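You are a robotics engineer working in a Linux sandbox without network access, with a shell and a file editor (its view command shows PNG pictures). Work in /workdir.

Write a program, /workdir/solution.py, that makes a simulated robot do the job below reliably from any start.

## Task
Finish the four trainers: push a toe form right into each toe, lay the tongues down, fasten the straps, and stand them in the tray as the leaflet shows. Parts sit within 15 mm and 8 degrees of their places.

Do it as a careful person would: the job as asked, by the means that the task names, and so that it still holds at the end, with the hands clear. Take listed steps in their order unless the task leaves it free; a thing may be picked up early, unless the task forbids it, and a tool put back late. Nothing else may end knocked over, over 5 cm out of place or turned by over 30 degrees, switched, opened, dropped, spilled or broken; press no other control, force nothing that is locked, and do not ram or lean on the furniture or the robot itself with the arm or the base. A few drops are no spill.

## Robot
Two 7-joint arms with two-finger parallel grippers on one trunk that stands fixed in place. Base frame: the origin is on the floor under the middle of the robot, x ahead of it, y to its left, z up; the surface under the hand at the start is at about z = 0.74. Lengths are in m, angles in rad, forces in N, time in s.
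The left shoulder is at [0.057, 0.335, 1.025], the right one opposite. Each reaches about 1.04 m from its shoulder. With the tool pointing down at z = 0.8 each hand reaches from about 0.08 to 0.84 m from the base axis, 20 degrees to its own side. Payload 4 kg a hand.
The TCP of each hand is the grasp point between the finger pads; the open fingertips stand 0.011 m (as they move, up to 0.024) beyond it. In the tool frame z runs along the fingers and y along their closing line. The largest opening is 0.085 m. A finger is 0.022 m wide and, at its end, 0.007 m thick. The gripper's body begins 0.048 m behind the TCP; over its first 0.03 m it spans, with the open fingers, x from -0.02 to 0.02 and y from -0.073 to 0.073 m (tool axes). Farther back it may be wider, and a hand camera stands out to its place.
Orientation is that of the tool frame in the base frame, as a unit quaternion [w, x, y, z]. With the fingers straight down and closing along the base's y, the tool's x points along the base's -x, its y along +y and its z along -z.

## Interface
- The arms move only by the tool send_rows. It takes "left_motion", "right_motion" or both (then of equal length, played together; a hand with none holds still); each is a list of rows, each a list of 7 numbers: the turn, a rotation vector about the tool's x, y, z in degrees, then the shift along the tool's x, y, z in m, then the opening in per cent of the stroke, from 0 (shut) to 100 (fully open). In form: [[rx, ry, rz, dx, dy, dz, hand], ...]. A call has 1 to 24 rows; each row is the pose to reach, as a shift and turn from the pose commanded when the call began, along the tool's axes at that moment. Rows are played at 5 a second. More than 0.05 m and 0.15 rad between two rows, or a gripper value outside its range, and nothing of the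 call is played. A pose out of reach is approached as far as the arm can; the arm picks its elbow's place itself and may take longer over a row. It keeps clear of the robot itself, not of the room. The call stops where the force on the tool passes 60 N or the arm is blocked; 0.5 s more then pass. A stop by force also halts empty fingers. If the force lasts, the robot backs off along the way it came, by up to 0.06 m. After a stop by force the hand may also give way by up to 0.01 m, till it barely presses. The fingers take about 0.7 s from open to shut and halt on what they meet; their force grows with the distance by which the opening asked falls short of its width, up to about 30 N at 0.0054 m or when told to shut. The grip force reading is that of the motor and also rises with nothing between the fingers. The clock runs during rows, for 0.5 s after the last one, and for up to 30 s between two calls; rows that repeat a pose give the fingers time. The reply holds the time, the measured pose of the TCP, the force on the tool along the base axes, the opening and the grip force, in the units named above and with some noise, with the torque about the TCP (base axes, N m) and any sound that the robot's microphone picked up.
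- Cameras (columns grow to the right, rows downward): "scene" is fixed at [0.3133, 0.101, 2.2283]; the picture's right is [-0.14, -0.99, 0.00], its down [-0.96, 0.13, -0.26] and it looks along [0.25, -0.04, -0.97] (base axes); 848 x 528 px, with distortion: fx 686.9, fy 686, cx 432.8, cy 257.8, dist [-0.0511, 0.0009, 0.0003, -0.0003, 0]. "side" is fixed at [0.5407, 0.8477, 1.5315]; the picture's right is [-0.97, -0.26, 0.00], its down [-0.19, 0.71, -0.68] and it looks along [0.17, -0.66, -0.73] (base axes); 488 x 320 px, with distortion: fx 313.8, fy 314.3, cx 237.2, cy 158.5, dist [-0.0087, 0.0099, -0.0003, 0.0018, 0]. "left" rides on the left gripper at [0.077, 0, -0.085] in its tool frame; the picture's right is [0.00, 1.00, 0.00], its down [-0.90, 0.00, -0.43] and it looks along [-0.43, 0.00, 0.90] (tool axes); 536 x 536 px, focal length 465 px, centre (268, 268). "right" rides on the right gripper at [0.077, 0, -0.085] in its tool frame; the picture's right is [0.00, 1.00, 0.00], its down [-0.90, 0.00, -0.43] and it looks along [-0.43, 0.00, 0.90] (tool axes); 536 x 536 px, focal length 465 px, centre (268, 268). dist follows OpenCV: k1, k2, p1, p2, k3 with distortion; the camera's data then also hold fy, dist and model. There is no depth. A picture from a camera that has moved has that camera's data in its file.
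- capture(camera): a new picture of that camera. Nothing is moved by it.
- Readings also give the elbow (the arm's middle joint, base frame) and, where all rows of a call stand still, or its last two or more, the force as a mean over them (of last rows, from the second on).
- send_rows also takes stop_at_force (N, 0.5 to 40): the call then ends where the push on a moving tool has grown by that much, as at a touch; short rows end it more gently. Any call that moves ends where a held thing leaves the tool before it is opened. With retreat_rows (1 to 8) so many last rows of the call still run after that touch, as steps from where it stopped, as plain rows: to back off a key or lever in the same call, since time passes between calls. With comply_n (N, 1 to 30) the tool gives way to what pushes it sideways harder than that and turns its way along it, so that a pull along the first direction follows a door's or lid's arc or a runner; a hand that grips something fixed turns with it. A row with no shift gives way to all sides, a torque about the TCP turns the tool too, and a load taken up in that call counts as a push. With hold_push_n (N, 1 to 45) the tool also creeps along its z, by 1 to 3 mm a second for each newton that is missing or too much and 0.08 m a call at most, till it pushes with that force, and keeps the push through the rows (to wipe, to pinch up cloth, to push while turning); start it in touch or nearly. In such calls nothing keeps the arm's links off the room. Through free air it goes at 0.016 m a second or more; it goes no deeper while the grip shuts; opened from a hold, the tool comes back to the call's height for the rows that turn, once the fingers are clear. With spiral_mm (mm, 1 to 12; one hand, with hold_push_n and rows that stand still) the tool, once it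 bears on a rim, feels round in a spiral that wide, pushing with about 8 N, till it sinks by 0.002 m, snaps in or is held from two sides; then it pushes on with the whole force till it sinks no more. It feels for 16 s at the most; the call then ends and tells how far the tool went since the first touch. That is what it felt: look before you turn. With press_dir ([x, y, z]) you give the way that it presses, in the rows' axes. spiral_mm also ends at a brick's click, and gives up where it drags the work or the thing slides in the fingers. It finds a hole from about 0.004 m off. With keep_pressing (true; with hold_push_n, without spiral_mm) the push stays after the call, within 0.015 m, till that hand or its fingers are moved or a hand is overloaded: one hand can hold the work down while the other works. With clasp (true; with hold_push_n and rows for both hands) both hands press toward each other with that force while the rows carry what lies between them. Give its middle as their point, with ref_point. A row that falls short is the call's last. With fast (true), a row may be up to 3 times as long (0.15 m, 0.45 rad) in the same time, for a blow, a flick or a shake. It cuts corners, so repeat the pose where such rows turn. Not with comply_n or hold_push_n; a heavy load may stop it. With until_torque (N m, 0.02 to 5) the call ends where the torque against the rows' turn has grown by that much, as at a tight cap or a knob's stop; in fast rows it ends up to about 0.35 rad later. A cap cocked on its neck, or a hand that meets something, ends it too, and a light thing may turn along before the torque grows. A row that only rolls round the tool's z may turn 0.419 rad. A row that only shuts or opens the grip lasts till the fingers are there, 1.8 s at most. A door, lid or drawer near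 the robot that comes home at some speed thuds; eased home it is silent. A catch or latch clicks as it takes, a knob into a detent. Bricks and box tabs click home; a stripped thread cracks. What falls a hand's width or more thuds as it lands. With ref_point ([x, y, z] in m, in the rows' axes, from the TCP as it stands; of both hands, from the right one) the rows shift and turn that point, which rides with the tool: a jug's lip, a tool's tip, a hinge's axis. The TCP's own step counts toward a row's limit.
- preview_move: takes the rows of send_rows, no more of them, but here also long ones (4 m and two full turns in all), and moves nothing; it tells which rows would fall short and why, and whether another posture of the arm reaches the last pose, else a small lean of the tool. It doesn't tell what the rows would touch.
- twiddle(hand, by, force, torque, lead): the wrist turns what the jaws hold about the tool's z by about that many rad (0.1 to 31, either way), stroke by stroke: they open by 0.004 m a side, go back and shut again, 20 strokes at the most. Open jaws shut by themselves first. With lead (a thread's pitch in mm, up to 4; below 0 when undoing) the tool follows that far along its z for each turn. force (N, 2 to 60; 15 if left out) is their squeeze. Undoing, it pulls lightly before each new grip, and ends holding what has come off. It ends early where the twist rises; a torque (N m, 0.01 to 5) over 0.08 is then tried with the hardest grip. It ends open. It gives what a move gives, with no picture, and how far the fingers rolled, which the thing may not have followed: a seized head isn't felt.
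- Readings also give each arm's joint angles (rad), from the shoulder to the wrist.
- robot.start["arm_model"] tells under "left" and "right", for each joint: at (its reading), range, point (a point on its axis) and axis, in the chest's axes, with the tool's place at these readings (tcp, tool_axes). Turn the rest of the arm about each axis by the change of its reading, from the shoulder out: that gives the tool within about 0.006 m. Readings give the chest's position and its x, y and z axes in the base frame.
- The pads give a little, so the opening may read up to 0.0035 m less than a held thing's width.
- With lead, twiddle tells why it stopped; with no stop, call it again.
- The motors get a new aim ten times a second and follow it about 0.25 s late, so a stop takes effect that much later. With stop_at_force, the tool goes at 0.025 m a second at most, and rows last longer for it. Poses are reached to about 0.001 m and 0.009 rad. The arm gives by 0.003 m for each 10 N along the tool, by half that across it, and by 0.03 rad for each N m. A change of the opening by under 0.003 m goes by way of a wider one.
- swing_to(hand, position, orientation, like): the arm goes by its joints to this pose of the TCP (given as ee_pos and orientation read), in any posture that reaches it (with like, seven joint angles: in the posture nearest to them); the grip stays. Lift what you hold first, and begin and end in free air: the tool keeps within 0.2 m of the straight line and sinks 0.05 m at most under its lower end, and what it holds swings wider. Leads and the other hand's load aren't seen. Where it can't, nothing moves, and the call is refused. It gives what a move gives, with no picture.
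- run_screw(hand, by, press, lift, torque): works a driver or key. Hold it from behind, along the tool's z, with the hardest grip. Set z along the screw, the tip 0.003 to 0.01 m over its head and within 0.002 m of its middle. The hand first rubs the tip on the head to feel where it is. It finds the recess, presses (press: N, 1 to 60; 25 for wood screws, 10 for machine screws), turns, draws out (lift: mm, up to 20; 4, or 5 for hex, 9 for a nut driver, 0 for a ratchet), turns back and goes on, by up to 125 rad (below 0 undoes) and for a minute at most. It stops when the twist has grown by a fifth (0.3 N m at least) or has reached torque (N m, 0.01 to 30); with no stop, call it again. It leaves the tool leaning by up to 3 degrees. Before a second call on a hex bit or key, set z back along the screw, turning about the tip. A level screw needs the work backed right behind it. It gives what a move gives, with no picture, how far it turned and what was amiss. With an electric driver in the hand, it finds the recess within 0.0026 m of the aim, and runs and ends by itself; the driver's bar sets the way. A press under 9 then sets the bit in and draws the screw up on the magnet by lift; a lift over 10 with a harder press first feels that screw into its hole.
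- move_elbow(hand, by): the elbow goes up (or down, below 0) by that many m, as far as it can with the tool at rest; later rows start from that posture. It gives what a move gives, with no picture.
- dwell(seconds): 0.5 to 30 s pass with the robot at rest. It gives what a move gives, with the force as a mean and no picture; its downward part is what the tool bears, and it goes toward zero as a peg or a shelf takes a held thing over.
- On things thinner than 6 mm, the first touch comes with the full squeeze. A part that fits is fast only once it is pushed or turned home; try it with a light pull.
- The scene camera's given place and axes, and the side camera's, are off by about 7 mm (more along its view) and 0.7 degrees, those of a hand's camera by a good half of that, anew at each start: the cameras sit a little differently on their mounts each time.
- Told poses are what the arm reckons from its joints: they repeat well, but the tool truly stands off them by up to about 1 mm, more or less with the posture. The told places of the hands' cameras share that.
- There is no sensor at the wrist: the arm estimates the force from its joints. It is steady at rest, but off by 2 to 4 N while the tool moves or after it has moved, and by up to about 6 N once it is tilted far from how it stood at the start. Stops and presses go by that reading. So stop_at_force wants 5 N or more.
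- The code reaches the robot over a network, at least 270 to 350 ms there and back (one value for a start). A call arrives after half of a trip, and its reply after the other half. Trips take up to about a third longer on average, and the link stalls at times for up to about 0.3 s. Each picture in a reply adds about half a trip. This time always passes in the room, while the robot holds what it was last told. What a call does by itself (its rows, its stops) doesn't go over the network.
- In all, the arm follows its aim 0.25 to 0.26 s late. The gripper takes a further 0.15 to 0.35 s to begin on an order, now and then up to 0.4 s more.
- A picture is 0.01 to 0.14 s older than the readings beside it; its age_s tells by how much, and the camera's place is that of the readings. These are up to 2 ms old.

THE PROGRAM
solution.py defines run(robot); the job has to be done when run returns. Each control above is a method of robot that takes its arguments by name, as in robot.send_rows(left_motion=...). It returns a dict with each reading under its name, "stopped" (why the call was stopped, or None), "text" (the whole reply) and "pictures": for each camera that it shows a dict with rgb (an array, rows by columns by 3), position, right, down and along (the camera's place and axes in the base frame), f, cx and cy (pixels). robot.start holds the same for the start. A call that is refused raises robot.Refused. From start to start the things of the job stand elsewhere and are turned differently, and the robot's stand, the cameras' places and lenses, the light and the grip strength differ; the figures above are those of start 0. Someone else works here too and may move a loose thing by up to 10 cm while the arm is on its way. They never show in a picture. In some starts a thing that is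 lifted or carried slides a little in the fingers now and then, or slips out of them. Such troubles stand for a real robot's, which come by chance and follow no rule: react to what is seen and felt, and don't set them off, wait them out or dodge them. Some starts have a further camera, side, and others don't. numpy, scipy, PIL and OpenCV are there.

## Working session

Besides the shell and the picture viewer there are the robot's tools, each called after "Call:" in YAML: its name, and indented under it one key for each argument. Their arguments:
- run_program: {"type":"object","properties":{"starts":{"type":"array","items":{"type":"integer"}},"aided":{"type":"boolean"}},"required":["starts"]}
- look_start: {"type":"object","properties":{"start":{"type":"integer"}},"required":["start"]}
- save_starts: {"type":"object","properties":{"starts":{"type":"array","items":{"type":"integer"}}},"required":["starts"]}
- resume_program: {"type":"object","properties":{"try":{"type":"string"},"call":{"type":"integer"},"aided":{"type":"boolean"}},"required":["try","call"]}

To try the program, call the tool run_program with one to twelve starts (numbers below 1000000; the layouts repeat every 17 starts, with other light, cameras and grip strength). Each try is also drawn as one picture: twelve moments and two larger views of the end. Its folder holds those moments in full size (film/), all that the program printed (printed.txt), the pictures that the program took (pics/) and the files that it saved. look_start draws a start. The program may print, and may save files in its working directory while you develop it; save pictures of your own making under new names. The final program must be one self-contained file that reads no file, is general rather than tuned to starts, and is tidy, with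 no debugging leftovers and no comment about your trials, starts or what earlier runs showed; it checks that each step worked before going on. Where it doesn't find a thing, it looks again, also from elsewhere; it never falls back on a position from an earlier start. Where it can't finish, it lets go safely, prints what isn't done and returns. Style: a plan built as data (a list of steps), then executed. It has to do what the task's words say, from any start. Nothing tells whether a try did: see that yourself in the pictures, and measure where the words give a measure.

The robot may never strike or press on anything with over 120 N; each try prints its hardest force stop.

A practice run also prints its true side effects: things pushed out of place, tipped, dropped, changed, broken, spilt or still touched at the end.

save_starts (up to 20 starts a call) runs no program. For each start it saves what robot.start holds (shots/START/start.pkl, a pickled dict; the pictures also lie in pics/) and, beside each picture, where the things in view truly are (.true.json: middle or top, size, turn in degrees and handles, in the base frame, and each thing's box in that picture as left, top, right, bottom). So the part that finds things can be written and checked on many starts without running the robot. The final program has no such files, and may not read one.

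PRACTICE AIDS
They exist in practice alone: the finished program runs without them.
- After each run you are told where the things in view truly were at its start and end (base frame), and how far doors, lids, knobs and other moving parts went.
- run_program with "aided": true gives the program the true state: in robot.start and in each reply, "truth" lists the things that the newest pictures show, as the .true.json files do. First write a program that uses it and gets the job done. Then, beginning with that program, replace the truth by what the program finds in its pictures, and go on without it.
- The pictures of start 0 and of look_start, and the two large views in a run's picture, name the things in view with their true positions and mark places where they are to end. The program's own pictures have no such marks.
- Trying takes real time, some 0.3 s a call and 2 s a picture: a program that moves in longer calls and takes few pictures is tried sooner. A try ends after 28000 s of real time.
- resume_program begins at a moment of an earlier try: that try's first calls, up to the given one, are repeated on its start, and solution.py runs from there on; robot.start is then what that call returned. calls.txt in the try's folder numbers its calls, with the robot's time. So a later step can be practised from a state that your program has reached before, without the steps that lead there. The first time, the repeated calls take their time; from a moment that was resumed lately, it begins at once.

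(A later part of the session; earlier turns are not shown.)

```bash
cd /workdir && cat src/4_*.py src/5_*.py
```

```text
# -------------------------------------------------------------------------------------- arms

class Arm:
    """Kinematics of one arm. Joint angles are in radians, a row for each of several postures."""

    def __init__(self, start, side):
        model = start["arm_model"][side]
        chest = pose(start["chest position"], np.array(start["chest axes"]).T)
        self.at, (self.low, self.high) = np.array(model["at"]), np.array(model["range"]).T
        self.points = carry(chest, model["point"])
        self.axes = np.array(model["axis"]) @ chest[:3, :3].T
        self.axes /= np.linalg.norm(self.axes, axis=1, keepdims=True)
        self.tool = chest @ pose(model["tcp"], np.array(model["tool_axes"]).T)
        self.screws = np.zeros((7, 4, 4))
        self.screws[:, :3, :3] = np.cross(np.eye(3), self.axes[:, None])
        self.screws[:, :3, 3] = np.cross(self.points, self.axes)
        (self.upright,), (joints,), (axes,) = self.forward(np.zeros((1, 7)))
        self.senses = np.sign(axes[range(7), [2, 1, 2, 1, 2, 1, 2]])
        self.shoulder = np.r_[joints[0, :2], joints[1, 2]]
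        self.upper, self.fore, self.wrist = np.diff([*joints[[1, 3, 5], 2], self.upright[2, 3]])
        self.reach = self.upper + self.fore - 0.007

    def forward(self, angles):
        change = (angles - self.at)[..., None, None]
        links = (np.eye(4) + np.sin(change) * self.screws
                 + (1 - np.cos(change)) * (self.screws @ self.screws))
        frames = np.stack(list(itertools.accumulate(links.swapaxes(0, 1), np.matmul)), 1)
        joints = (frames[..., :3, :3] @ self.points[..., None])[..., 0] + frames[..., :3, 3]
        axes = (frames[..., :3, :3] @ self.axes[..., None])[..., 0]
        return frames[:, -1] @ self.tool, joints, axes

    def toward(self, angles, goal, rounds):
        """Least change of the joints that brings the tool to a pose, and what is still amiss."""
        for _ in range(rounds):
            tool, joints, axes = self.forward(angles)
            error = np.hstack([goal[:3, 3] - tool[:, :3, 3],
                               0.15 * np.cross(tool[:, :3, :3], goal[None, :3, :3], axis=1).sum(2)])
            slopes = np.dstack([np.cross(axes, tool[:, None, :3, 3] - joints), 0.3 * axes])
            gram = slopes.swapaxes(1, 2) @ slopes + 5e-5 * np.eye(6)
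            change = (slopes @ np.linalg.solve(gram, error[..., None]))[..., 0]
            change /= np.maximum(1, np.abs(change).max(1, keepdims=True) / 0.2)
            angles = np.clip(angles + change, self.low, self.high)
        return angles, np.linalg.norm(error, axis=1)

    def wrist_offset(self, tool):
        return tool[:3, 3] - self.wrist * tool[:3, 2] - self.shoulder

    def reaches(self, tool):
        return 0.30 < np.linalg.norm(self.wrist_offset(tool)) <= self.reach

    def drawn_in(self, tool, spare=0.002):
        """The pose, moved level toward the shoulder if it is out of reach."""
        offset = self.wrist_offset(tool)
        most = math.sqrt(max((self.reach - spare) ** 2 - offset[2] ** 2, 0))
        return shifted(tool, *offset[:2] * min(0, most / np.linalg.norm(offset[:2]) - 1))

    def bearing(self, place):
        return math.degrees(math.atan2(place[1] - self.shoulder[1], place[0] - self.shoulder[0]))

    def postures(self, tool):
        """Postures for a pose, with the elbow swung to several places and the wrist either way."""
        offset = self.wrist_offset(tool)
        distance = np.linalg.norm(offset)
        ahead = offset / distance
        aside = np.cross((0, 0, 1), ahead) / np.linalg.norm(ahead[:2])
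        along = (self.upper ** 2 - self.fore ** 2 + distance ** 2) / (2 * distance)
        out = math.sqrt(max(self.upper ** 2 - along ** 2, 1e-4))

        def point_at(frame, direction, sign=None):
            x, y, z = frame.T @ direction
            sign = sign or math.copysign(1, x)
            twist, bend = math.atan2(sign * y, sign * x), sign * math.atan2(math.hypot(x, y), z)
            return [twist, bend], frame @ Rotation.from_euler("ZY", (twist, bend)).as_matrix()

        seeds = []
        for swing, sign in itertools.product(np.radians([0, 12, -12, 25, -25, 45, -45]), (1, -1)):
            elbow = along * ahead + out * (math.cos(swing) * np.cross(ahead, aside)
                                           + math.sin(swing) * aside)
            shoulder_angles, frame = point_at(np.eye(3), elbow)
            elbow_angles, frame = point_at(frame, offset - elbow, 1)
            wrist_angles, frame = point_at(frame, tool[:3, 2], sign)
            spin = math.radians(heading(frame.T @ tool[:3, :3] @ self.upright[:3, :3].T))
            seeds.append(self.senses * (shoulder_angles + elbow_angles + wrist_angles + [spin]))
        angles, error = self.toward(np.clip(seeds, self.low, self.high), tool, 8)
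        return angles[error < 0.0005]

    def follow(self, angles, path):
        """Joint angles (posture, step, joint) along a path, for the postures that can keep to it."""
        trail, worst = [angles], np.zeros(len(angles))
        for goal in path:
            angles, error = self.toward(angles, goal, 3)
            trail.append(angles)
            worst = np.maximum(worst, error)
        return np.stack(trail, 1)[worst < 0.001]


class Hand:
    """One arm with its gripper and camera, as the robot's controls drive them."""

    def __init__(self, robot, side):
        self.robot, self.side, self.arm = robot, side, Arm(robot.start, side)
        self.mount = CAMERA_MOUNT
        self.rest = pose(self.arm.shoulder + (0.38, 0, 0.07), aim(pitch=10))
        self.load = self.grip = None  # the held thing, posed in the tool frame, and how it is held
        self.read(robot.start)
        self.asked_pose, self.asked_gap = self.pose, self.gap

    def read(self, reply):
        """Take in the readings. A form tapers, so the opening tells how far it has slid down."""
        w, x, y, z = reply[f"{self.side}_orientation"]
        tool = pose(reply[f"{self.side}_ee_pos"], Rotation.from_quat((x, y, z, w)).as_matrix())
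        gap = float(np.clip(reply[f"{self.side}_finger_gap"], 0, FULL_GAP))
        if isinstance(self.load, Form) and abs(gap - self.gap) < 0.012:
            upward = (tool[2, :3] + self.pose[2, :3]) / 2
            self.load.pose = shifted(self.load.pose, *upward * (gap - self.gap) / FORM_TAPER)
        self.pose, self.gap, self.angles = tool, gap, np.array(reply[f"{self.side}_joint angles"])

    def move(self, goals, step=0.03, touch=None):
        """Go through the poses. False if the tool was stopped, as by a touch of that force."""
        path = subdivided(self.asked_pose, goals, step, min(7.5, 600 * step))
        options = {"stop_at_force": touch} if touch else {}
        for first in range(0, len(path), 24):
            part = path[first:first + 24]
            rows = [np.r_[Rotation.from_matrix(change[:3, :3]).as_rotvec(degrees=True),
                          change[:3, 3], 100 * self.asked_gap / FULL_GAP].tolist()
                    for change in inverse(self.asked_pose) @ np.array(part)]
            reply = self.robot.send_rows(**{f"{self.side}_motion": rows}, **options)
            self.read(reply)
            if reply["stopped"] or "out of reach" in reply["text"]:
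                self.asked_pose = self.pose
                if reply["stopped"] or math.dist(self.pose[:3, 3], part[-1][:3, 3]) > 0.003:
                    return False
            else:
                self.asked_pose = part[-1]
        return True

    def must_move(self, goals, step=0.03, touch=None):
        if not self.move(goals, step, touch):
            raise Setback(f"the {self.side} hand was stopped on its way")

    def set_gap(self, gap):
        gap = min(gap, FULL_GAP)
        if abs(gap - self.asked_gap) > 0.001:
            self.asked_gap = gap
            self.move([self.asked_pose] * 3)

    def swing(self, goal, posture):
        x, y, z, w = Rotation.from_matrix(goal[:3, :3]).as_quat().tolist()
        try:
            reply = self.robot.swing_to(hand=self.side, position=goal[:3, 3].tolist(),
                                        orientation=[w, x, y, z], like=posture.tolist())
        except self.robot.Refused:
            return False
        self.read(reply)
        self.asked_pose = self.pose if reply["stopped"] else goal
        return not reply["stopped"]

    def capture(self):
        return self.robot.capture(camera=self.side)["pictures"][self.side]

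    def picture(self):
        return Picture(self.capture(), self.mount, self.gap)

    def take(self, thing, grip):
        self.set_gap(0)
        self.load, self.grip = replace(thing, pose=inverse(grip.tool)), grip

    def feel_hold(self):
        if abs(self.gap - self.grip.width) > min(0.005 + 0.1 * self.grip.width, 0.6 * self.grip.width):
            raise Setback(f"the {self.side} hand has no proper hold")

    def held(self):
        """The held thing where it is now, in a list that is empty if there is none."""
        return [replace(self.load, pose=self.pose @ self.load.pose)] if self.load else []


# ---------------------------------------------------------------------------------- planning

SAFE_Z = TABLE_Z + 0.215
WALL_GAP = 0.012  # beyond the table's sides everything counts as wall
LEAST_ROOM = 0.002
AMPLE_ROOM = 0.012
STRAP_GIVE = mm(0, 0, 0, 4, 0, 0)  # the hand's sides may brush the strap of the shoe they work on


@dataclass
class Leg:
    goals: list
    gap: float
    work: Thing = None  # what the fingers, but not the rest of the hand, may touch
    load: Thing = None  # what is carried clear of everything, posed in the tool frame


@dataclass
class Motion:
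    cost: float
    hand: Hand
    legs: list
    purpose: object = None
    entry: np.ndarray = None
    posture: np.ndarray = None


@lru_cache(maxsize=None)
def hand_shape(gap):
    boxes = hand_boxes(gap)
    outline = corners(boxes).reshape(-1, 3)
    return np.float32(boxes), np.vstack([outline, outline * (1, -1, 1)])


def distance_to_boxes(tools, boxes, cloud):
    local = np.float32((cloud - tools[:, None, :3, 3]) @ tools[:, :3, :3]).reshape(-1, 3)
    local[:, 1] = np.abs(local[:, 1])
    low, high = boxes[:, ::2], boxes[:, 1::2]
    near = local[np.all((local > low.min(0) - AMPLE_ROOM) & (local < high.max(0) + AMPLE_ROOM), 1)]
    outside = np.maximum(0, np.maximum(low - near[:, None], near[:, None] - high))
    return math.sqrt((outside ** 2).sum(2).min(initial=AMPLE_ROOM ** 2))


class Planner:
    """Chooses among motions, given the things that they have to keep clear of."""

    def __init__(self, table, things):
        self.right, self.left = table.right - WALL_GAP, table.left + WALL_GAP
        self.cloud = np.vstack([np.zeros((1, 3))] + [thing.cloud() for thing in things])
        self.tree = cKDTree(self.cloud)

    def wall_room(self, points):
        return min(points[..., 1].min() - self.right, self.left - points[..., 1].max())

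    def room_for(self, points):
        nearest = self.tree.query(points.reshape(-1, 3), distance_upper_bound=0.02)[0].min()
        return min(nearest - 0.003, self.wall_room(points), AMPLE_ROOM)

    def room(self, tools, leg):
        tools = np.array(tools)
        boxes, outline = hand_shape(leg.gap)

        def swept(points):
            return points @ tools[:, :3, :3].swapaxes(1, 2) + tools[:, None, :3, 3]

        points = swept(outline)
        low, high = points.min((0, 1)) - AMPLE_ROOM, points.max((0, 1)) + AMPLE_ROOM
        if points[..., 2].min() < TABLE_Z + 0.001 or self.wall_room(points) < LEAST_ROOM:
            return 0
        if leg.work and distance_to_boxes(tools, boxes[3:] - STRAP_GIVE, leg.work.cloud()) == 0:
            return 0
        near = self.cloud[np.all((self.cloud > low) & (self.cloud < high), 1)]
        room = min(self.wall_room(points), distance_to_boxes(tools, boxes, near))
        if leg.load and room >= LEAST_ROOM:
            room = min(room, self.room_for(swept(leg.load.cloud()[::2])))
        return room

    def raised(self, hand, tool, leg):
        """The pose, lifted over everything on the table and kept well off the walls."""
        points = carry(tool, np.vstack([hand_shape(leg.gap)[1]]
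                                       + ([leg.load.cloud()] if leg.load else [])))
        aside = (max(0, self.right + 0.03 - points[:, 1].min())
                 + min(0, self.left - 0.03 - points[:, 1].max()))
        rise = max(0, SAFE_Z - points[:, 2].min())
        return hand.arm.drawn_in(shifted(tool, 0, aside, rise), 0.012)

    def strain(self, arm, trails):
        """How unwelcome each trail of joint angles is; infinite where the arm would not fit."""
        joints = arm.forward(trails.reshape(-1, 7))[1].reshape(*trails.shape, 3)
        ys = joints[:, :, [3, 5], 1]
        wall = np.minimum(ys - self.right, self.left - ys).min((1, 2)) - 0.058
        slack = np.minimum(trails - arm.low, arm.high - trails).min(1)
        fastest = np.abs(np.diff(trails, axis=1)).max((1, 2), initial=0)
        cost = (4 * (np.maximum(0, 0.45 - slack) ** 2).sum(1) + 3 * ramp(wall, 0.04, 0) ** 2
                + 10 * np.maximum(0, fastest - 0.25)
                + (trails ** 2).mean(1) @ (0.03, 0, 0.1, 0, 0.15, 0, 0.03))
        fits = (wall > 0) & (slack.min(1) > 0.06) & (joints[:, :, 3, 2].min(1) > SAFE_Z + 0.05)
        return np.where(fits, cost, np.inf)

    def posture_for(self, hand, entry, path):
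        """The best posture in which to begin a path, with its cost."""
        trails = hand.arm.follow(hand.arm.postures(entry), path)
        if not len(trails):
            return math.inf, None
        costs = self.strain(hand.arm, trails)
        choice = (costs + 0.02 * ((trails[:, 0] - hand.angles) ** 2).sum(1)).argmin()
        return costs[choice], trails[choice, 0]

    def swing_is_clear(self, hand, posture):
        trail = np.linspace(hand.angles, posture, 16)[1:]
        return (self.room(hand.arm.forward(trail)[0], Leg([], hand.gap, load=hand.load)) > 0
                and np.isfinite(self.strain(hand.arm, trail[None, 2:])[0]))

    def low_way(self, motion):
        """A way to a motion's start that keeps the held thing low, if the arm can go it."""
        hand, goals = motion.hand, [goal for leg in motion.legs for goal in leg.goals]
        start, leg = hand.asked_pose, Leg([], hand.gap, load=hand.load)
        for top in start[2, 3] + np.arange(0, 0.16, 0.03):
            ends = [shifted(tool, z=max(0, top - tool[2, 3])) for tool in (start, goals[0])]
            way = [hand.arm.drawn_in(tool) for tool in subdivided(start, ends + goals[:1], 0.025, 7)]
            if self.room(subdivided(start, way, 0.012, 5), leg) > 0.008:
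                trails = hand.arm.follow(hand.angles[None], subdivided(start, way + goals, 0.03))
                if len(trails) and self.strain(hand.arm, trails)[0] < 4:
                    return way
        return None

    def rough_cost(self, motion):
        """The cost as far as the given poses alone tell it."""
        arm = motion.hand.arm
        if not all(arm.reaches(goal) for leg in motion.legs for goal in leg.goals):
            return math.inf
        return motion.cost + self.crowding((leg.goals, leg) for leg in motion.legs)

    def crowding(self, stretches):
        least = AMPLE_ROOM
        for tools, leg in stretches:
            least = min(least, self.room(tools, leg))
            if least < LEAST_ROOM:
                return math.inf
        return 3 * ramp(least, AMPLE_ROOM, LEAST_ROOM) ** 2

    def complete(self, motion):
        """The motion with its way in from above, a last leg back up, its posture and full cost."""
        hand, first, last = motion.hand, motion.legs[0], motion.legs[-1]
        entry = self.raised(hand, first.goals[0], first)
        legs = motion.legs + [replace(last, goals=[self.raised(hand, last.goals[-1], last)])]
        starts = [entry] + [leg.goals[-1] for leg in legs]
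        cost = motion.cost + self.crowding((subdivided(start, leg.goals, 0.012, 5), leg)
                                           for start, leg in zip(starts, legs))
        if math.isinf(cost):
            return replace(motion, cost=cost)
        path = subdivided(entry, [goal for leg in legs for goal in leg.goals], 0.03)
        strain, posture = self.posture_for(hand, entry, path)
        return replace(motion, cost=cost + strain, legs=legs, entry=entry, posture=posture)

    def ranked(self, motions):
        """The feasible motions, roughly the cheapest first; each is worked out only when due."""
        queue = [(motion.cost, number, 0, motion) for number, motion in enumerate(motions)]
        heapq.heapify(queue)
        while queue:
            cost, number, stage, motion = heapq.heappop(queue)
            if stage == 2:
                yield motion
                continue
            if stage == 0:
                cost = self.rough_cost(motion)
            else:
                motion = self.complete(motion)
                cost = motion.cost - 0.3
            if math.isfinite(cost):
                heapq.heappush(queue, (cost, number, stage + 1, motion))

    def best(self, motions):
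        return next(self.ranked(motions), None)
```

```bash
cd /workdir && cat src/6_*.py src/7_*.py
```

```text
# --------------------------------------------------------------------- families of motions

@dataclass
class Grip:
    cost: float
    tool: np.ndarray  # in the thing's frame
    opening: float
    width: float


def fingertips(place, rotation, gap=0.0):
    """The tool pose that has its fingertips at a place given in millimetres."""
    return pose(mm(*place) - finger_reach(gap) * rotation[:, 2], rotation)


def low_grip(cost, x, rotation, opening, width):
    """A grip across a form at x, with the lower fingertip just above what the form lies on."""
    tool = fingertips((x, 0, 0), rotation, width)
    lowest = min(carry(tool, corners(hand_boxes(gap)[0:1])[0] * (1, side, 1))[:, 2].min()
                 for gap in (opening, width) for side in (1, -1))
    return Grip(cost, shifted(tool, z=0.0025 - lowest), opening, width)


def waist_grip(cost, x, pitch, roll=0, spin=0):
    """A form's sides are parallel only round its middle; the pads' lowest corners go to x."""
    ahead = 11 * math.cos(math.radians(pitch)) * np.sign(pitch)
    return low_grip(cost, x + ahead, aim(0, pitch, roll, spin), 0.074, WAIST)


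# Only a form that is held from behind can be led nose first into a shoe.
LEAD_GRIPS = [waist_grip((50 - pitch) / 15, -7, pitch) for pitch in (50, 45, 40)]
NOMINAL_HOLD = Form(inverse(LEAD_GRIPS[0].tool))
CARRY_GRIPS = [waist_grip((roll / 7) ** 2 + (pitch / 45) ** 2 + abs(x - 2) / 20, x, pitch, roll, spin)
               for x in (2, -4, 11) for pitch in range(-60, 61, 10) for spin in (0, 180)
               for roll in (0, 5, -5, 9, -9)]
SHOE_GRIPS = [Grip(((pitch - 5) / 20) ** 2, fingertips((-32, 0, 53), aim(0, pitch, 0, spin), 0.085),
                   0.085, 0.073)
              for pitch in range(-35, 36, 5) for spin in (0, 180)]
COLLAR_GRIPS = [Grip(2 + (pitch / 25) ** 2,
                     fingertips((-52, 25 * side, 64), aim(10 * side, pitch, 0, spin), 0.008),
                     0.028, 0.008)
                for side in (1, -1) for pitch in range(-30, 41, 10) for spin in (0, 180)]


def motion(cost, hand, legs, purpose=None):
    """A candidate motion; it costs more the farther the camera is turned round to the robot."""
    tool = legs[0].goals[-1]
    twist = wrapped(heading(tool) - hand.arm.bearing(tool[:3, 3]))
    return Motion(cost + (twist / 150) ** 2, hand, legs, purpose)


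def over(hand, tool, height):
    return hand.arm.drawn_in(shifted(tool, z=height))


def looks(hand, spot, height, table):
    """Camera poses that show a spot from that height over the table, steeply if possible."""
    for slant, yaw in itertools.product((8, 16, 24, 32, 40), (0, hand.arm.bearing(spot))):
        rotation = aim(yaw, 25.5 + slant)
        back = turn("z", yaw)[:, 0] * (TABLE_Z + height - spot[2]) * math.tan(math.radians(slant))
        x, y = spot[:2] - back[:2]
        if hand.load:
            y -= math.copysign(0.36 * (height - 0.05), y)
        camera = (x, np.clip(y, table.right + 0.1, table.left - 0.1), TABLE_Z + height)
        tool = pose(camera - rotation @ CAMERA_MOUNT[:3, 3], rotation)
        leg = Leg([tool], hand.gap if hand.load else FULL_GAP, load=hand.load)
        yield Motion(slant / 10 + abs(yaw) / 60, hand, [leg])


def label_looks(hand, tray, distance):
    spot = carry(tray.pose, (-TRAY_HALF[0], 0, 0.01))
    for slant, yaw in itertools.product((35, 28), (0, 20, -20, 35, -35)):
        rotation = aim(heading(tray.pose) + yaw, slant + 14)
        camera = spot - aim(heading(tray.pose) + yaw, slant)[:, 2] * (distance + 0.1)
        tool = pose(camera - rotation @ CAMERA_MOUNT[:3, 3], rotation)
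        yield Motion((35 - slant) / 10 + abs(yaw) / 40, hand, [Leg([tool], FULL_GAP)])


def picks(hand, form, grips):
    for grip in grips:
        tool = form.pose @ grip.tool
        if hand.arm.reaches(tool):
            load = replace(form, pose=inverse(grip.tool))
            yield motion(grip.cost, hand, [Leg([over(hand, tool, 0.05)], grip.opening, form),
                                           Leg([tool], grip.opening, form),
                                           Leg([over(hand, tool, 0.05)], grip.width),
                                           Leg([over(hand, tool, 0.08)], grip.width, load=load)],
                         grip)


def set_downs(hand, load, width, spots):
    for cost, spot in spots:
        tool = spot @ inverse(load.pose)
        yield motion(cost, hand, [Leg([over(hand, tool, 0.035)], width, load=load),
                                  Leg([tool], width),
                                  Leg([tool, over(hand, tool, 0.05)], width + 0.014)], spot)


def slides(form):
    """How a form can be pushed about: (spot and direction of the push, the poses it passes)."""
    rim = [(-57, 0, 0), (51, 0, 180)] + [
        (x, side * y, -side * way) for side in (1, -1) for x, y, way in
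        ((-54, 13, 50), (-44, 18, 75), (-28, 22, 85), (0, 26, 90), (28, 23, 100), (38, 19, 115),
         (45, 12, 135))]
    for (x, y, way), count in itertools.product(rim, (2, 4, 6, 8)):
        push = turn("z", way)[:, 0]
        swing = (x * push[1] - y * push[0]) / FORM_SPREAD ** 2
        advance = 10 / (1 + (FORM_SPREAD * swing) ** 2)
        stride = level(*mm(*push[:2]) * advance, math.degrees(swing * advance))
        yield level(*mm(x, y), way), list(itertools.accumulate([form.pose] + [stride] * count,
                                                               np.matmul))


def nudges(hand, spot, trail):
    """Shut fingers push at a spot on a form, so that it passes through the trail of poses."""
    bearing = hand.arm.bearing(trail[0][:3, 3])
    push = (trail[0] @ spot)[:3, 0]
    cost = len(trail) / 10 + 8 * ramp(spot[0, 3], 0.025, 0.045)  # fingers slip off the round nose
    for pitch, yaw in itertools.product((14, 20, 26, 32, 38, 45, 54), (0, 20, -20, 40, -40)):
        rotation = aim(bearing + yaw, pitch)
        height = 4 + 11 * math.sin(math.radians(pitch))
        bulk = np.abs(push @ rotation) @ (11, 7, 0)

        def at(frame, standoff):
            return fingertips(1000 * carry(frame @ spot, mm(-bulk - standoff, 0, height)), rotation)

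        begin, end = at(trail[0], 8), at(trail[-1], 8)
        if push @ rotation[:, 2] > -0.1 and hand.arm.reaches(end):
            yield motion(cost + (pitch / 50) ** 2 + abs(yaw) / 80, hand,
                         [Leg([over(hand, begin, 0.05)], 0), Leg([begin], 0),
                          Leg([at(frame, 0) for frame in trail], 0),
                          Leg([end, over(hand, end, 0.05)], 0)], trail[-1])


def insertions(hand, shoe, load):
    """Lodge a form nose first between the collars, then fork its tail and ease it through."""
    def waist_at(*points):
        return [shoe.pose @ pose(mm(x, 0, z), turn("y", dip)) @ pose(mm(7, 0, -2.5))
                @ inverse(load.pose) for x, z, dip in points]

    def tips_at(*points):
        return [shoe.pose @ fingertips((x, 0, z), aim(pitch=pitch), FORK) for x, z, pitch in points]

    yield motion(0, hand, [
        Leg(waist_at((-84, 182, 58), (-72, 162, 58)), WAIST, shoe, load),
        Leg(waist_at((-30, 95, 58), (-30.5, 92.5, 52), (-34, 92.5, 46)), WAIST, shoe),
        Leg(tips_at((-47.5, 116, 4)), WAIST + 0.008, shoe),
        Leg(tips_at((-41, 102, 4), (-39, 89, 8), (-36, 85, 12)), FORK, shoe),
        Leg(tips_at((-50, 125, 8)), FORK + 0.010, shoe)])


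def strokes(hand, shoe, after, cost, lead, stroke, leave, gaps=(0, 0)):
    """Fingers come in, feel their way on a shoe and go on briskly; points are (x, y, z, rotation)."""
    def leg(points, gap, work):
        return Leg([shoe.pose @ fingertips(point[:3], point[3], gaps[0]) for point in points],
                   gap, work)

    return motion(cost, hand, [leg(lead, gaps[0], shoe), leg(stroke, gaps[0], after),
                               leg(leave, gaps[1], after)])


def heel_strokes(hand, shoe):
    """One finger of the open hand slips down between heel and form and edges the form on."""
    for spin, pitch in itertools.product((90, -90), (0, 6)):
        def pad_at(*points):
            return [(x - 500 * FULL_GAP, 0, z - 500 * FULL_GAP * math.radians(pitch),
                     aim(0, pitch, 0, spin)) for x, z in points]

        yield strokes(hand, shoe, shoe, pitch / 3, pad_at((-83, 122)),
                      pad_at((-83, 77), (-94, 74), (-94, 63), (-84, 60), (-70, 52), (-44, 52)),
                      pad_at((-50, 55), (-50, 125)), (FULL_GAP, FULL_GAP))


def form_pushes(hand, shoe):
    """Shut fingers meet a form's tail, steer it to the middle and run on a little past the toe."""
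    meeting, aside = -22 - min(shoe.shortfall or 0, 44), np.clip(1.3 * shoe.skew, -7, 7)
    for pitch in (0, 6, -6, 12):
        lean = aim(pitch=pitch)
        behind = min(meeting, -45)
        yield strokes(hand, shoe, shoe, abs(pitch) / 6, [(behind, 0, 122, lean)],
                      [(behind, 0, 52, lean), (meeting, aside, 50, lean)],
                      [(-8, 0, 50, lean)] * 3 + [(-22, 0, 52, lean), (-28, 0, 125, lean)])


def form_presses(hand, shoe):
    """The fingers open between heel and form, and so press it home without pushing the shoe."""
    for spin, pitch in itertools.product((90, -90), (0, 6)):
        lean = aim(0, pitch, 0, spin)
        yield strokes(hand, shoe, shoe, pitch / 3, [(-55, 0, 122, lean)],
                      [(-55, 0, 55, lean), (-41, 0, 55, lean)], [(-41, 0, 125, lean)], (0, 0.052))


def tongue_strokes(hand, shoe):
    for pitch, roll in itertools.product((10, 0, 20, 30), (0, 12, -12)):
        lean = aim(0, pitch, roll)
        path = [(62, 128), (35, 128), (15, 124), (0, 118), (-10, 112), (-14, 106), (-14, 100)]
        yield strokes(hand, shoe, replace(shoe, tongue_down=True),
                      abs(pitch - 10) / 10 + abs(roll) / 8, [(62, 0, 165, lean)],
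                      [(x, 0, z, lean) for x, z in path], [(-8, 0, 150, lean)])


def strap_strokes(hand, shoe):
    for pitch, roll in itertools.product((5, -5, 15, 25), (0, 12, 24, 34, -12)):
        def at(y, z, share):
            return 5, shoe.side * y, z, aim(0, pitch, shoe.side * roll * share)

        outside = 100 - max(roll, 0) / 4
        path = [(outside, 157, 1), (75, 148, 0.8), (55, 135, 0.5), (40, 122, 0.2), (28, 112, 0),
                (20, 105, 0), (18, 100, 0), (18, 87, 0)]
        yield strokes(hand, shoe, replace(shoe, strapped=True),
                      abs(pitch - 5) / 10 + abs(roll) / 20, [at(outside, 195, 1)],
                      [at(*point) for point in path], [at(18, 140, 0)])


def shoe_moves(hand, shoe, goal, grips, heights):
    """Grip a shoe, take it at one of the heights to a goal, turning either way, and let go."""
    shortest = wrapped(heading(goal) - heading(shoe.pose))
    swings = [shortest] + ([shortest - math.copysign(360, shortest)] if abs(shortest) > 100 else [])
    for grip, height, swing in itertools.product(grips, heights, swings):
        begin, end = shoe.pose @ grip.tool, goal @ grip.tool
        if not (hand.arm.reaches(begin) and hand.arm.reaches(end)):
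            continue
        shares = np.linspace(0, 1, 2 + int(abs(swing) / 20))
        way = [hand.arm.drawn_in(level(*(shoe.pose + share * (goal - shoe.pose))[:2, 3],
                                       heading(shoe.pose) + share * swing, TABLE_Z + height)
                                 @ grip.tool) for share in shares]
        clear = min(height, 0.035)
        load = replace(shoe, pose=inverse(grip.tool))
        yield motion(grip.cost + 10 * height + abs(swing) / 360, hand,
                     [Leg([over(hand, begin, 0.06)], grip.opening, shoe),
                      Leg([begin], grip.opening, shoe),
                      Leg([shifted(begin, z=clear), way[0]], grip.width),
                      Leg(way[1:], grip.width, load=load),
                      Leg([shifted(end, z=clear), end], grip.width),
                      Leg([end, over(hand, end, 0.06)], grip.opening, replace(shoe, pose=goal))],
                     (grip, goal))


# ------------------------------------------------------------------- what is on the table

# The leaflet's order of the bays, from the left as seen from the heel side.
BAY_ORDER = [("blue", -1), ("blue", 1), ("green", -1), ("green", 1)]
LEAST_LIKENESS = {Shoe: 0.62, Form: 0.70, Tray: 0.72}


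class Bench:
    """Where the things are believed to be. Forms that are in a shoe or a hand are not listed."""

    def __init__(self):
        self.table = self.tray = self.leaflet = None
        self.shoes, self.forms = [], []
        self.missing = set()  # things that were not where they were last seen

    def things(self, *but):
        return [thing for thing in (*self.shoes, *self.forms, self.tray, self.leaflet)
                if thing and thing not in but and thing not in self.missing]

    def loose(self, *but):
        return self.things(self.tray, self.leaflet, *but)

    def planner(self, *but):
        return Planner(self.table, self.things(*but))

    def discover(self, pictures):
        """Add what these pictures show and is not known yet. True once everything is found."""
        self.table = find_table(pictures)
        for picture in pictures:
            known = {(shoe.colour, shoe.side) for shoe in self.shoes}
            for shoe in find_shoes(picture, [Shoe(None, *kind) for kind in BAY_ORDER], self.shoes):
                if (shoe.colour, shoe.side) not in known:
                    known.add((shoe.colour, shoe.side))
                    self.shoes.append(shoe)
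        self.tray = self.tray or find_tray(pictures, self.shoes)
        for picture in pictures:
            self.forms += [form for form in find_forms(picture, self.tray, self.loose())
                           if self.table.bears(form.pose[None, :2, 3])]
        if self.tray:
            self.leaflet = find_leaflet(pictures, self.table, self.things(self.leaflet))
        return len(self.shoes) == len(BAY_ORDER) <= len(self.forms) and bool(self.tray)

    def track(self, picture, held):
        """Bring the things that a picture shows up to date, and return them."""
        seen = []
        for thing in (*self.loose(), self.tray):
            mask = picture.besides(self.loose(thing) + held)
            if picture.in_view(thing, picture.free if thing is self.tray else mask) < 0.6:
                continue
            fitted = fit(thing, [(picture, mask)], 0.032 if thing is self.tray else 0.004)[1]
            if likeness(fitted, picture, mask) > LEAST_LIKENESS[type(thing)]:
                thing.pose = fitted.pose
                self.missing.discard(thing)
                seen.append(thing)
            else:
                self.missing.add(thing)
        return seen + self.rediscover(picture, held)

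    def rediscover(self, picture, held):
        seen = []
        for thing in filter(self.missing.__contains__, (*self.shoes, *self.forms, self.tray)):
            others = self.loose() + held
            if isinstance(thing, Shoe):
                found = find_shoes(picture, [thing], others)
            elif isinstance(thing, Form):
                found = find_forms(picture, self.tray, others)
            else:
                found = list(filter(None, [find_tray([picture], others)]))
                found += [Tray(tray.pose @ level(0, 0, 180)) for tray in found]
            if found:
                thing.pose = min(found, key=lambda new: np.dot(apart(new.pose, thing.pose),
                                                               (1, 0.001))).pose
                self.missing.discard(thing)
                seen.append(thing)
        return seen
```

```bash
cd /workdir && cat src/8_*.py src/9_*.py
```

```text
# ---------------------------------------------------------------------------------- the work

def require(chosen, what):
    if not chosen:
        raise Setback(f"found no way to {what}")
    return chosen


class Worker:
    def __init__(self, robot):
        self.hands = [Hand(robot, side) for side in HANDS]
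        self.tries = Counter()
        self.bench = Bench()
        self.bench.table = Table(0.0, *(hand.arm.shoulder[1] * 1.4 for hand in self.hands[::-1]))

    # Getting about

    def rise(self, hand):
        goal = self.bench.planner().raised(hand, hand.asked_pose, Leg([], hand.gap, load=hand.load))
        rise = goal[2, 3] - hand.pose[2, 3]
        if rise > 0.01:
            hand.must_move([over(hand, hand.asked_pose, rise), goal], 0.02)

    def travel(self, hand, goal, posture):
        planner = self.bench.planner()
        self.rise(hand)
        if planner.swing_is_clear(hand, posture) and hand.swing(goal, posture):
            return
        resting = planner.posture_for(hand, hand.rest, [])[1]
        if not (planner.swing_is_clear(hand, resting) and hand.swing(hand.rest, resting)):
            hand.must_move([pose(hand.rest[:3, 3], hand.asked_pose[:3, :3])])
            hand.swing(hand.rest, resting)
        if not (planner.swing_is_clear(hand, posture) and hand.swing(goal, posture)):
            hand.must_move([goal])

    def retire(self, hand):
        if math.dist(hand.pose[:3, 3], hand.rest[:3, 3]) > 0.02:
            self.travel(hand, hand.rest, self.bench.planner().posture_for(hand, hand.rest, [])[1])

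    def begin(self, chosen, what):
        """Take the hand to the start of a motion, with the other hand out of its way."""
        hand = require(chosen, what).hand
        for other in self.hands:
            if other is not hand:
                self.retire(other)
        if not hand.load:
            self.rise(hand)
            hand.set_gap(chosen.legs[0].gap)
        if hand.load and (way := self.bench.planner().low_way(chosen)):
            hand.must_move(way)
        else:
            self.travel(hand, chosen.entry, chosen.posture)
        return hand, [leg.goals for leg in chosen.legs]

    def best(self, family, thing, *details, hands=None):
        return self.bench.planner(thing).best(
            option for hand in hands or self.hands for option in family(hand, thing, *details))

    # Looking

    def face(self, spot, height, hands=None):
        holding = [hand for hand in self.hands if hand.load]
        options = [replace(option, cost=option.cost + 2 * abs(spot[1] - hand.pose[1, 3]))
                   for hand in hands or holding or self.hands
                   for option in looks(hand, np.asarray(spot), height, self.bench.table)]
        return self.begin(self.bench.planner().best(options), "look there")[0]

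    def survey_spots(self, thorough):
        for hand in self.hands:
            y = hand.arm.shoulder[1]
            spots = [(0.76, 0.1), (0.78, y + 0.1), (0.72, y)]
            if thorough:
                spots = [(0.95, y - 0.1), (0.95, y + 0.25), (0.65, y + 0.3), (0.62, y - 0.1)]
            yield from ((hand, (*spot, TABLE_Z)) for spot in spots)

    def survey(self):
        """Calibrate the hand cameras and find the table and everything on it."""
        shots = []
        for thorough in (False, True):
            shots += [(hand, self.face(spot, 0.55, [hand]).capture())
                      for hand, spot in self.survey_spots(thorough)]
            for hand in self.hands:
                hand.mount = calibrate_mount([shot for by, shot in shots if by is hand])
            if self.bench.discover([Picture(shot, by.mount, FULL_GAP) for by, shot in shots]):
                break
        if not self.bench.tray:
            raise Setback("the tray was not found")
        self.read_label()

    def read_label(self):
        """Turn the tray's frame round if the wall that faces the robot bears no label."""
        tray = self.bench.tray
        for distance in (0.30, 0.25, 0.35):
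            hand = self.begin(self.bench.planner().best(
                option for hand in self.hands for option in label_looks(hand, tray, distance)),
                "read the tray's label")[0]
            contrast = label_contrast(hand.picture(), tray)
            if contrast and not 1.12 < contrast < 1.35:
                break
        if not contrast:
            raise Setback("the tray's wall could not be seen")
        if contrast < 1.22:
            tray.pose = tray.pose @ level(0, 0, 180)

    def show(self, spot, height):
        hand = self.face(spot, height)
        picture = hand.picture()
        return picture, self.bench.track(picture, hand.held())

    def search(self, thing):
        """Look for a thing round where it was, then over the whole table."""
        spots = [spot for thorough in (False, True) for _, spot in self.survey_spots(thorough)]
        spots.sort(key=lambda spot: math.dist(spot, thing.pose[:3, 3]))
        if not any(thing in self.show(spot, 0.52)[1] for spot in [thing.pose[:3, 3], *spots]):
            self.bench.missing.discard(thing)
            if thing in self.bench.forms:
                self.bench.forms.remove(thing)
            raise Setback(f"the {thing} is nowhere to be seen")

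    def look_at(self, thing):
        """A picture from right over a thing, with all poses brought up to date."""
        x, z, height = {Form: (0, 20, 0.34), Shoe: (-30, 55, 0.39), Tray: (0, 15, 0.55)}[type(thing)]
        for _ in range(3):
            for lost in list(self.bench.missing):
                if lost in self.bench.missing:
                    self.search(lost)
            before = thing.pose
            picture, seen = self.show(carry(before, mm(x, 0, z)), height)
            if thing not in seen:
                self.bench.missing.add(thing)
            elif apart(before, thing.pose)[0] < 0.03:
                return picture
        raise Setback(f"lost sight of the {thing}")

    def inspect(self, shoe):
        """See how far the work on a shoe has come; a laid tongue hides the form."""
        picture = self.look_at(shoe)
        shoe.tongue_down, shoe.strapped = closures(picture, shoe)
        if shoe.shortfall is not None and not shoe.tongue_down:
            shoe.shortfall, shoe.skew = form_offset(picture, shoe)

    def glance(self, hand, thing):
        """Make sure from close by that a thing is still where the hand is heading for it."""
        picture = hand.picture()
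        mask = picture.besides(self.bench.loose(thing) + hand.held())
        if picture.in_view(thing, mask) > 0.15:
            distance, angle = apart(fit(thing, [(picture, mask)], 0.004, 0.001)[1].pose, thing.pose)
            if distance > 0.008 or angle > 7 or likeness(thing, picture, mask) < 0.35:
                raise Setback(f"the {thing} is not where it was")

    # Holding things

    def let_go(self, hand, opening):
        """Open the fingers; returns the thing, now believed to stand right below."""
        (thing,), hand.load = hand.held(), None
        hand.set_gap(max(hand.gap + 0.01, opening))
        floor = TRAY_FLOOR if self.bench.tray.holds(thing.pose[:3, 3]) else 0
        resting = level(*thing.pose[:2, 3], heading(thing.pose), TABLE_Z + floor)
        if isinstance(thing, Form):
            self.bench.forms.append(thing)
        else:
            thing = next(shoe for shoe in self.bench.shoes if str(shoe) == str(thing))
        thing.pose = resting
        return thing

    def recover(self):
        """After a setback: put down gently what the hands still hold and bring them up."""
        for hand in self.hands:
            if hand.load:
                hand.move([hand.asked_pose] * 3)
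            if isinstance(hand.load, Form) and hand.gap > 0.02:
                with suppress(Setback):
                    planner = self.bench.planner()
                    self.set_form_down(planner.best(
                        set_downs(hand, hand.load, hand.gap, self.tray_spots(planner, hand))))
            if hand.load:
                if hand.gap > 0.003:
                    drop = hand.held()[0].cloud()[:, 2].min() - TABLE_Z
                    hand.move([shifted(hand.asked_pose, z=-drop)], 0.005, touch=6)
                self.bench.missing.add(self.let_go(hand, 0))
            with suppress(Setback):
                self.rise(hand)

    # Toe forms

    def pick_form(self, form, chosen):
        hand, (hover, down, lift, *_) = self.begin(chosen, "pick up a toe form")
        hand.must_move(hover)
        self.glance(hand, form)
        if not hand.move(down, 0.005, touch=8) and hand.pose[2, 3] > down[-1][2, 3] + 0.004:
            raise Setback("the fingers came down on something")
        hand.take(form, chosen.purpose)
        self.bench.forms.remove(form)
        hand.feel_hold()
        hand.must_move(lift, 0.012)
        hand.feel_hold()

    def set_form_down(self, chosen):
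        hand, (hover, down, away, leave) = self.begin(chosen, "set the toe form down")
        hand.must_move(hover)
        hand.feel_hold()
        hand.move(down, 0.005, touch=6)
        self.let_go(hand, chosen.legs[2].gap)
        hand.must_move(away[1:], 0.012)
        hand.must_move(leave)

    def tray_spots(self, planner, user):
        """Free places in the tray for a form; cheap where the user can take it from behind."""
        spots = []
        for bay, x, yaw in itertools.product(range(4), (-0.05, 0, 0.05), range(0, 360, 15)):
            form = Form(self.bench.tray.bay(bay) @ level(x, 0, yaw))
            if planner.room_for(form.cloud()) > 0.006:
                pick = planner.best(picks(user, form, LEAD_GRIPS[:1]))
                spots.append((pick.cost if pick else 7 + 10 * (form.pose[0, 3] - 0.6), form.pose))
        return spots

    def stage_form(self, form, user):
        """Move a form into the tray, turned for a better grip. False if it cannot be gripped."""
        planner = self.bench.planner(form)
        spots = self.tray_spots(planner, user)
        options = (option for hand in self.hands for option in picks(hand, form, CARRY_GRIPS))
        pairs = [(pick, planner.best(set_downs(pick.hand, pick.legs[-1].load, WAIST, spots)))
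                 for pick in itertools.islice(planner.ranked(options), 12)]
        pairs = [(pick, down) for pick, down in pairs if down]
        if not pairs:
            return False
        pick, down = min(pairs, key=lambda pair: 2 * pair[0].cost + pair[1].cost)
        self.pick_form(form, pick)
        self.set_form_down(down)
        return True

    def plan_nudge(self, form, depth):
        """The first of so many pushes after which a form can be gripped, with the cost of it all."""
        planner = self.bench.planner(form)
        hand = min(self.hands, key=lambda hand: math.dist(hand.arm.shoulder, form.pose[:3, 3]))
        room = min(planner.room_for(form.cloud()), 0.004)

        def onward(at, pushes):
            if not pushes:
                return planner.best(picks(hand, at, CARRY_GRIPS))
            options = []
            for spot, trail in slides(at):
                swept = np.vstack([Form(frame).cloud() for frame in trail[1:]])
                if (planner.room_for(swept) >= room and self.bench.table.bears(swept)
                        and (push := planner.best(nudges(hand, spot, trail)))
                        and (rest := onward(Form(trail[-1]), pushes - 1))):
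                    options.append(replace(push, cost=0.5 * push.cost + rest.cost))
            return min(options, key=lambda option: option.cost, default=None)

        return onward(form, depth)

    def nudge_form(self, form, chosen):
        hand, (hover, down, push, away, leave) = self.begin(chosen, "get at a toe form")
        hand.must_move(hover)
        self.glance(hand, form)
        hand.must_move(down, 0.005, touch=8)
        if hand.move(push, 0.005, touch=8):
            form.pose = chosen.purpose
            hand.must_move(away, 0.012)
            hand.must_move(leave)

    def fetch_form(self, hand, grips):
        """Get a form into the hand with one of the grips, turning or moving it first if need be."""
        def effort(form):
            planner = self.bench.planner(form)
            if planner.best(picks(hand, form, grips)):
                return self.tries[form] - 6
            if self.bench.tray.holds(form.pose[:3, 3]):
                return self.tries[form] - 4
            pick = planner.best(picks(hand, form, CARRY_GRIPS))
            other_side = abs(form.pose[1, 3] - hand.arm.shoulder[1]) > 0.35
            return self.tries[form] + (pick.cost / 4 if pick else 2) + 5 * other_side

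        for _ in range(10):
            if not self.bench.forms:
                self.bench.forms.append(Form(self.bench.tray.pose))
                self.bench.missing.update(self.bench.forms)
            form = min(self.bench.forms, key=effort)
            self.tries[form] += 1
            self.look_at(form)
            pick = self.best(picks, form, grips, hands=[hand])
            if pick:
                return self.pick_form(form, pick)
            if not self.stage_form(form, hand):
                nudge = self.plan_nudge(form, 1) or self.plan_nudge(form, 2)
                if nudge:
                    self.nudge_form(form, nudge)
        raise Setback("got no toe form into the hand")

    def put_form_in(self, shoe):
        hand = require(self.best(insertions, shoe, NOMINAL_HOLD), f"reach into the {shoe}").hand
        self.fetch_form(hand, [grip for grip in LEAD_GRIPS if self.best(
            insertions, shoe, Form(inverse(grip.tool)), hands=[hand])])
        planned, chosen = hand.load.pose, self.best(insertions, shoe, hand.load, hands=[hand])
        _, (hover, lodge, fork, ease, away, _) = self.begin(chosen, f"reach into the {shoe}")
        hand.must_move(hover[:1])
        self.glance(hand, shoe)
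        hand.must_move(hover[1:], 0.012)
        hand.feel_hold()
        lodge = lodge @ planned @ inverse(hand.load.pose)
        if not hand.move(lodge, 0.005, touch=8) and hand.pose[2, 3] > lodge[0][2, 3] + 0.008:
            hand.move(hover[::-1], 0.008)
            raise Setback(f"the form did not go into the {shoe}")
        hand.load, shoe.shortfall = None, math.inf
        for leg, touch in zip(chosen.legs[2:5], (None, 10, None)):
            hand.set_gap(leg.gap)
            hand.move(leg.goals, 0.005 if touch else 0.008, touch)
        self.rise(hand)

    # Work on a shoe

    def stroke(self, shoe, family, force):
        chosen = self.best(family, shoe)
        hand, (lead, stroke, away, _) = self.begin(chosen, f"work on the {shoe}")
        hand.must_move(lead)
        self.glance(hand, shoe)
        hand.move(stroke, 0.005, touch=force)
        if math.dist(hand.pose[:3, 3], stroke[-1][:3, 3]) < 0.015:
            hand.set_gap(chosen.legs[2].gap)
            hand.set_gap(chosen.legs[1].gap)
            hand.must_move(away, 0.02)
        self.rise(hand)

    def fill(self, shoe):
        self.make_room(shoe)
        if shoe.shortfall is None:
            self.put_form_in(shoe)
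        elif shoe.shortfall > 44:
            self.stroke(shoe, heel_strokes, 9)
        else:
            stuck = 4.5 < shoe.shortfall < 25
            self.stroke(shoe, form_presses if stuck else form_pushes, 9)

    def lay_tongue(self, shoe):
        self.make_room(shoe)
        self.stroke(shoe, tongue_strokes, 7)
        shoe.tongue_down = True

    def fasten_strap(self, shoe):
        self.make_room(shoe)
        self.stroke(shoe, strap_strokes, 9)
        shoe.strapped = True

    # Moving shoes

    def move_shoe(self, shoe, chosen):
        hand, (hover, down, lift, way, lower, away, leave) = self.begin(chosen, f"move the {shoe}")
        grip = chosen.purpose[0]
        hand.must_move(hover)
        self.glance(hand, shoe)
        hand.must_move(down, 0.005, touch=12)
        hand.take(shoe, grip)
        for goals, step in ((lift, 0.012), (way + lower[:1], 0.015)):
            hand.feel_hold()
            hand.must_move(goals, step)
        hand.feel_hold()
        hand.move([shifted(lower[-1], z=-0.002)], 0.005, touch=7)
        self.let_go(hand, grip.opening)
        hand.must_move(away[1:], 0.012)
        hand.must_move(leave)

    def work_cost(self, planner, shoe):
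        """The cost of the work that is left to do on a shoe where it stands."""
        families = [partial(insertions, load=NOMINAL_HOLD)] if shoe.shortfall is None else []
        families += [] if shoe.filled else [heel_strokes, form_pushes, form_presses]
        families += [] if shoe.tongue_down else [tongue_strokes]
        families += [] if shoe.strapped else [
            lambda hand, at: strap_strokes(hand, replace(at, tongue_down=True))]
        families += [lambda hand, at: shoe_moves(hand, replace(at, tongue_down=True, strapped=True),
                                                 at.pose, SHOE_GRIPS, [0.04])]
        worst = 0
        for family in families:
            chosen = planner.best(option for hand in self.hands for option in family(hand, shoe))
            if not chosen:
                return math.inf
            worst = max(worst, chosen.cost)
        return worst

    def make_room(self, shoe):
        """Slide a shoe to a place nearby if the work cannot be done where it stands."""
        planner = self.bench.planner(shoe)
        if math.isfinite(self.work_cost(planner, shoe)):
            return
        yaw = heading(shoe.pose)
        changes = sorted((math.hypot(x, y, straighten * yaw) / 40, x, y, straighten)
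                         for x in range(-120, 61, 20) for y in range(-90, 91, 15)
                         for straighten in (0, 0.5, 1))
        moves = []
        for cost, x, y, straighten in changes:
            there = replace(shoe, pose=level(*(shoe.pose[:2, 3] + mm(x, y)), yaw * (1 - straighten),
                                             TABLE_Z))
            if planner.room_for(there.cloud()) < 0.006 or not self.bench.table.bears(there.cloud()):
                continue
            cost += self.work_cost(planner, there)
            if math.isfinite(cost):
                move = (self.best(shoe_moves, shoe, there.pose, SHOE_GRIPS, (0.008, 0.04))
                        or self.best(shoe_moves, shoe, there.pose, COLLAR_GRIPS, (0,)))
                moves += [(cost + move.cost, move)] if move else []
            if len(moves) == 15:
                break
        self.move_shoe(shoe, min(moves, key=lambda entry: entry[0], default=(0, None))[1])
        self.look_at(shoe)

    def bay_of(self, shoe):
        return self.bench.tray.bay(BAY_ORDER.index((shoe.colour, shoe.side)))

    def stands_in_bay(self, shoe):
        distance, angle = apart(shoe.pose, self.bay_of(shoe))
        return distance < 0.008 and angle < 4

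    def plan_carry(self, shoe):
        """The move into the shoe's bay, or into another bay from which that one can be reached."""
        planner, goal = self.bench.planner(shoe), self.bay_of(shoe)

        def move(start, end):
            return planner.best(option for hand in self.hands for option in shoe_moves(
                hand, replace(shoe, pose=start), end, SHOE_GRIPS, (0.04, 0.125)))

        direct = move(shoe.pose, goal)
        if direct:
            return direct
        stops = [self.bench.tray.bay(bay) @ level(0, 0, yaw) for bay in range(4) for yaw in (0, 180)]
        relays = [(first.cost + second.cost, first) for stop in stops
                  if planner.room_for(replace(shoe, pose=shifted(stop, z=0.03)).cloud()) > 0
                  and (first := move(shoe.pose, stop)) and (second := move(stop, goal))]
        return min(relays, key=lambda entry: entry[0], default=(0, None))[1]

    def put_in_tray(self, shoe):
        self.look_at(self.bench.tray)
        self.move_shoe(shoe, self.plan_carry(shoe))


# ---------------------------------------------------------------------------------- the plan

@dataclass
class Step:
    words: str
    shoe: Shoe
    act: object
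    is_done: object


def make_plan(worker):
    """The task's steps in its order, each for all the shoes."""
    shoes = sorted(worker.bench.shoes, key=lambda shoe: -shoe.pose[1, 3])

    def stretch(shoe):
        hand = min(worker.hands, key=lambda hand: math.dist(hand.arm.shoulder, shoe.pose[:3, 3]))
        return math.dist(hand.arm.shoulder, worker.bay_of(shoe)[:3, 3])

    stages = [("toe form in the {}", shoes, worker.fill, lambda shoe: shoe.filled),
              ("tongue of the {} down", shoes, worker.lay_tongue, lambda shoe: shoe.tongue_down),
              ("strap of the {} fastened", shoes, worker.fasten_strap, lambda shoe: shoe.strapped),
              ("{} in its bay", sorted(shoes, key=stretch, reverse=True), worker.put_in_tray,
               worker.stands_in_bay)]
    return [Step(words.format(shoe), shoe, act, is_done)
            for words, order, act, is_done in stages for shoe in order]


def carry_out(worker, step, rounds=7):
    """Look, act and look again till the step is seen to be done."""
    for left in range(rounds, -1, -1):
        try:
            worker.inspect(step.shoe)
            if step.is_done(step.shoe):
                return True
            if left:
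                step.act(step.shoe)
        except Setback as setback:
            print(f"{step.words}: {setback}")
            worker.recover()
    return False


def run(robot):
    worker = Worker(robot)
    worker.survey()
    given_up = set()
    for step in make_plan(worker):
        if step.shoe in given_up or not carry_out(worker, step):
            given_up.add(step.shoe)
            print(f"not done: {step.words}")
    for hand in worker.hands:
        worker.retire(hand)
```

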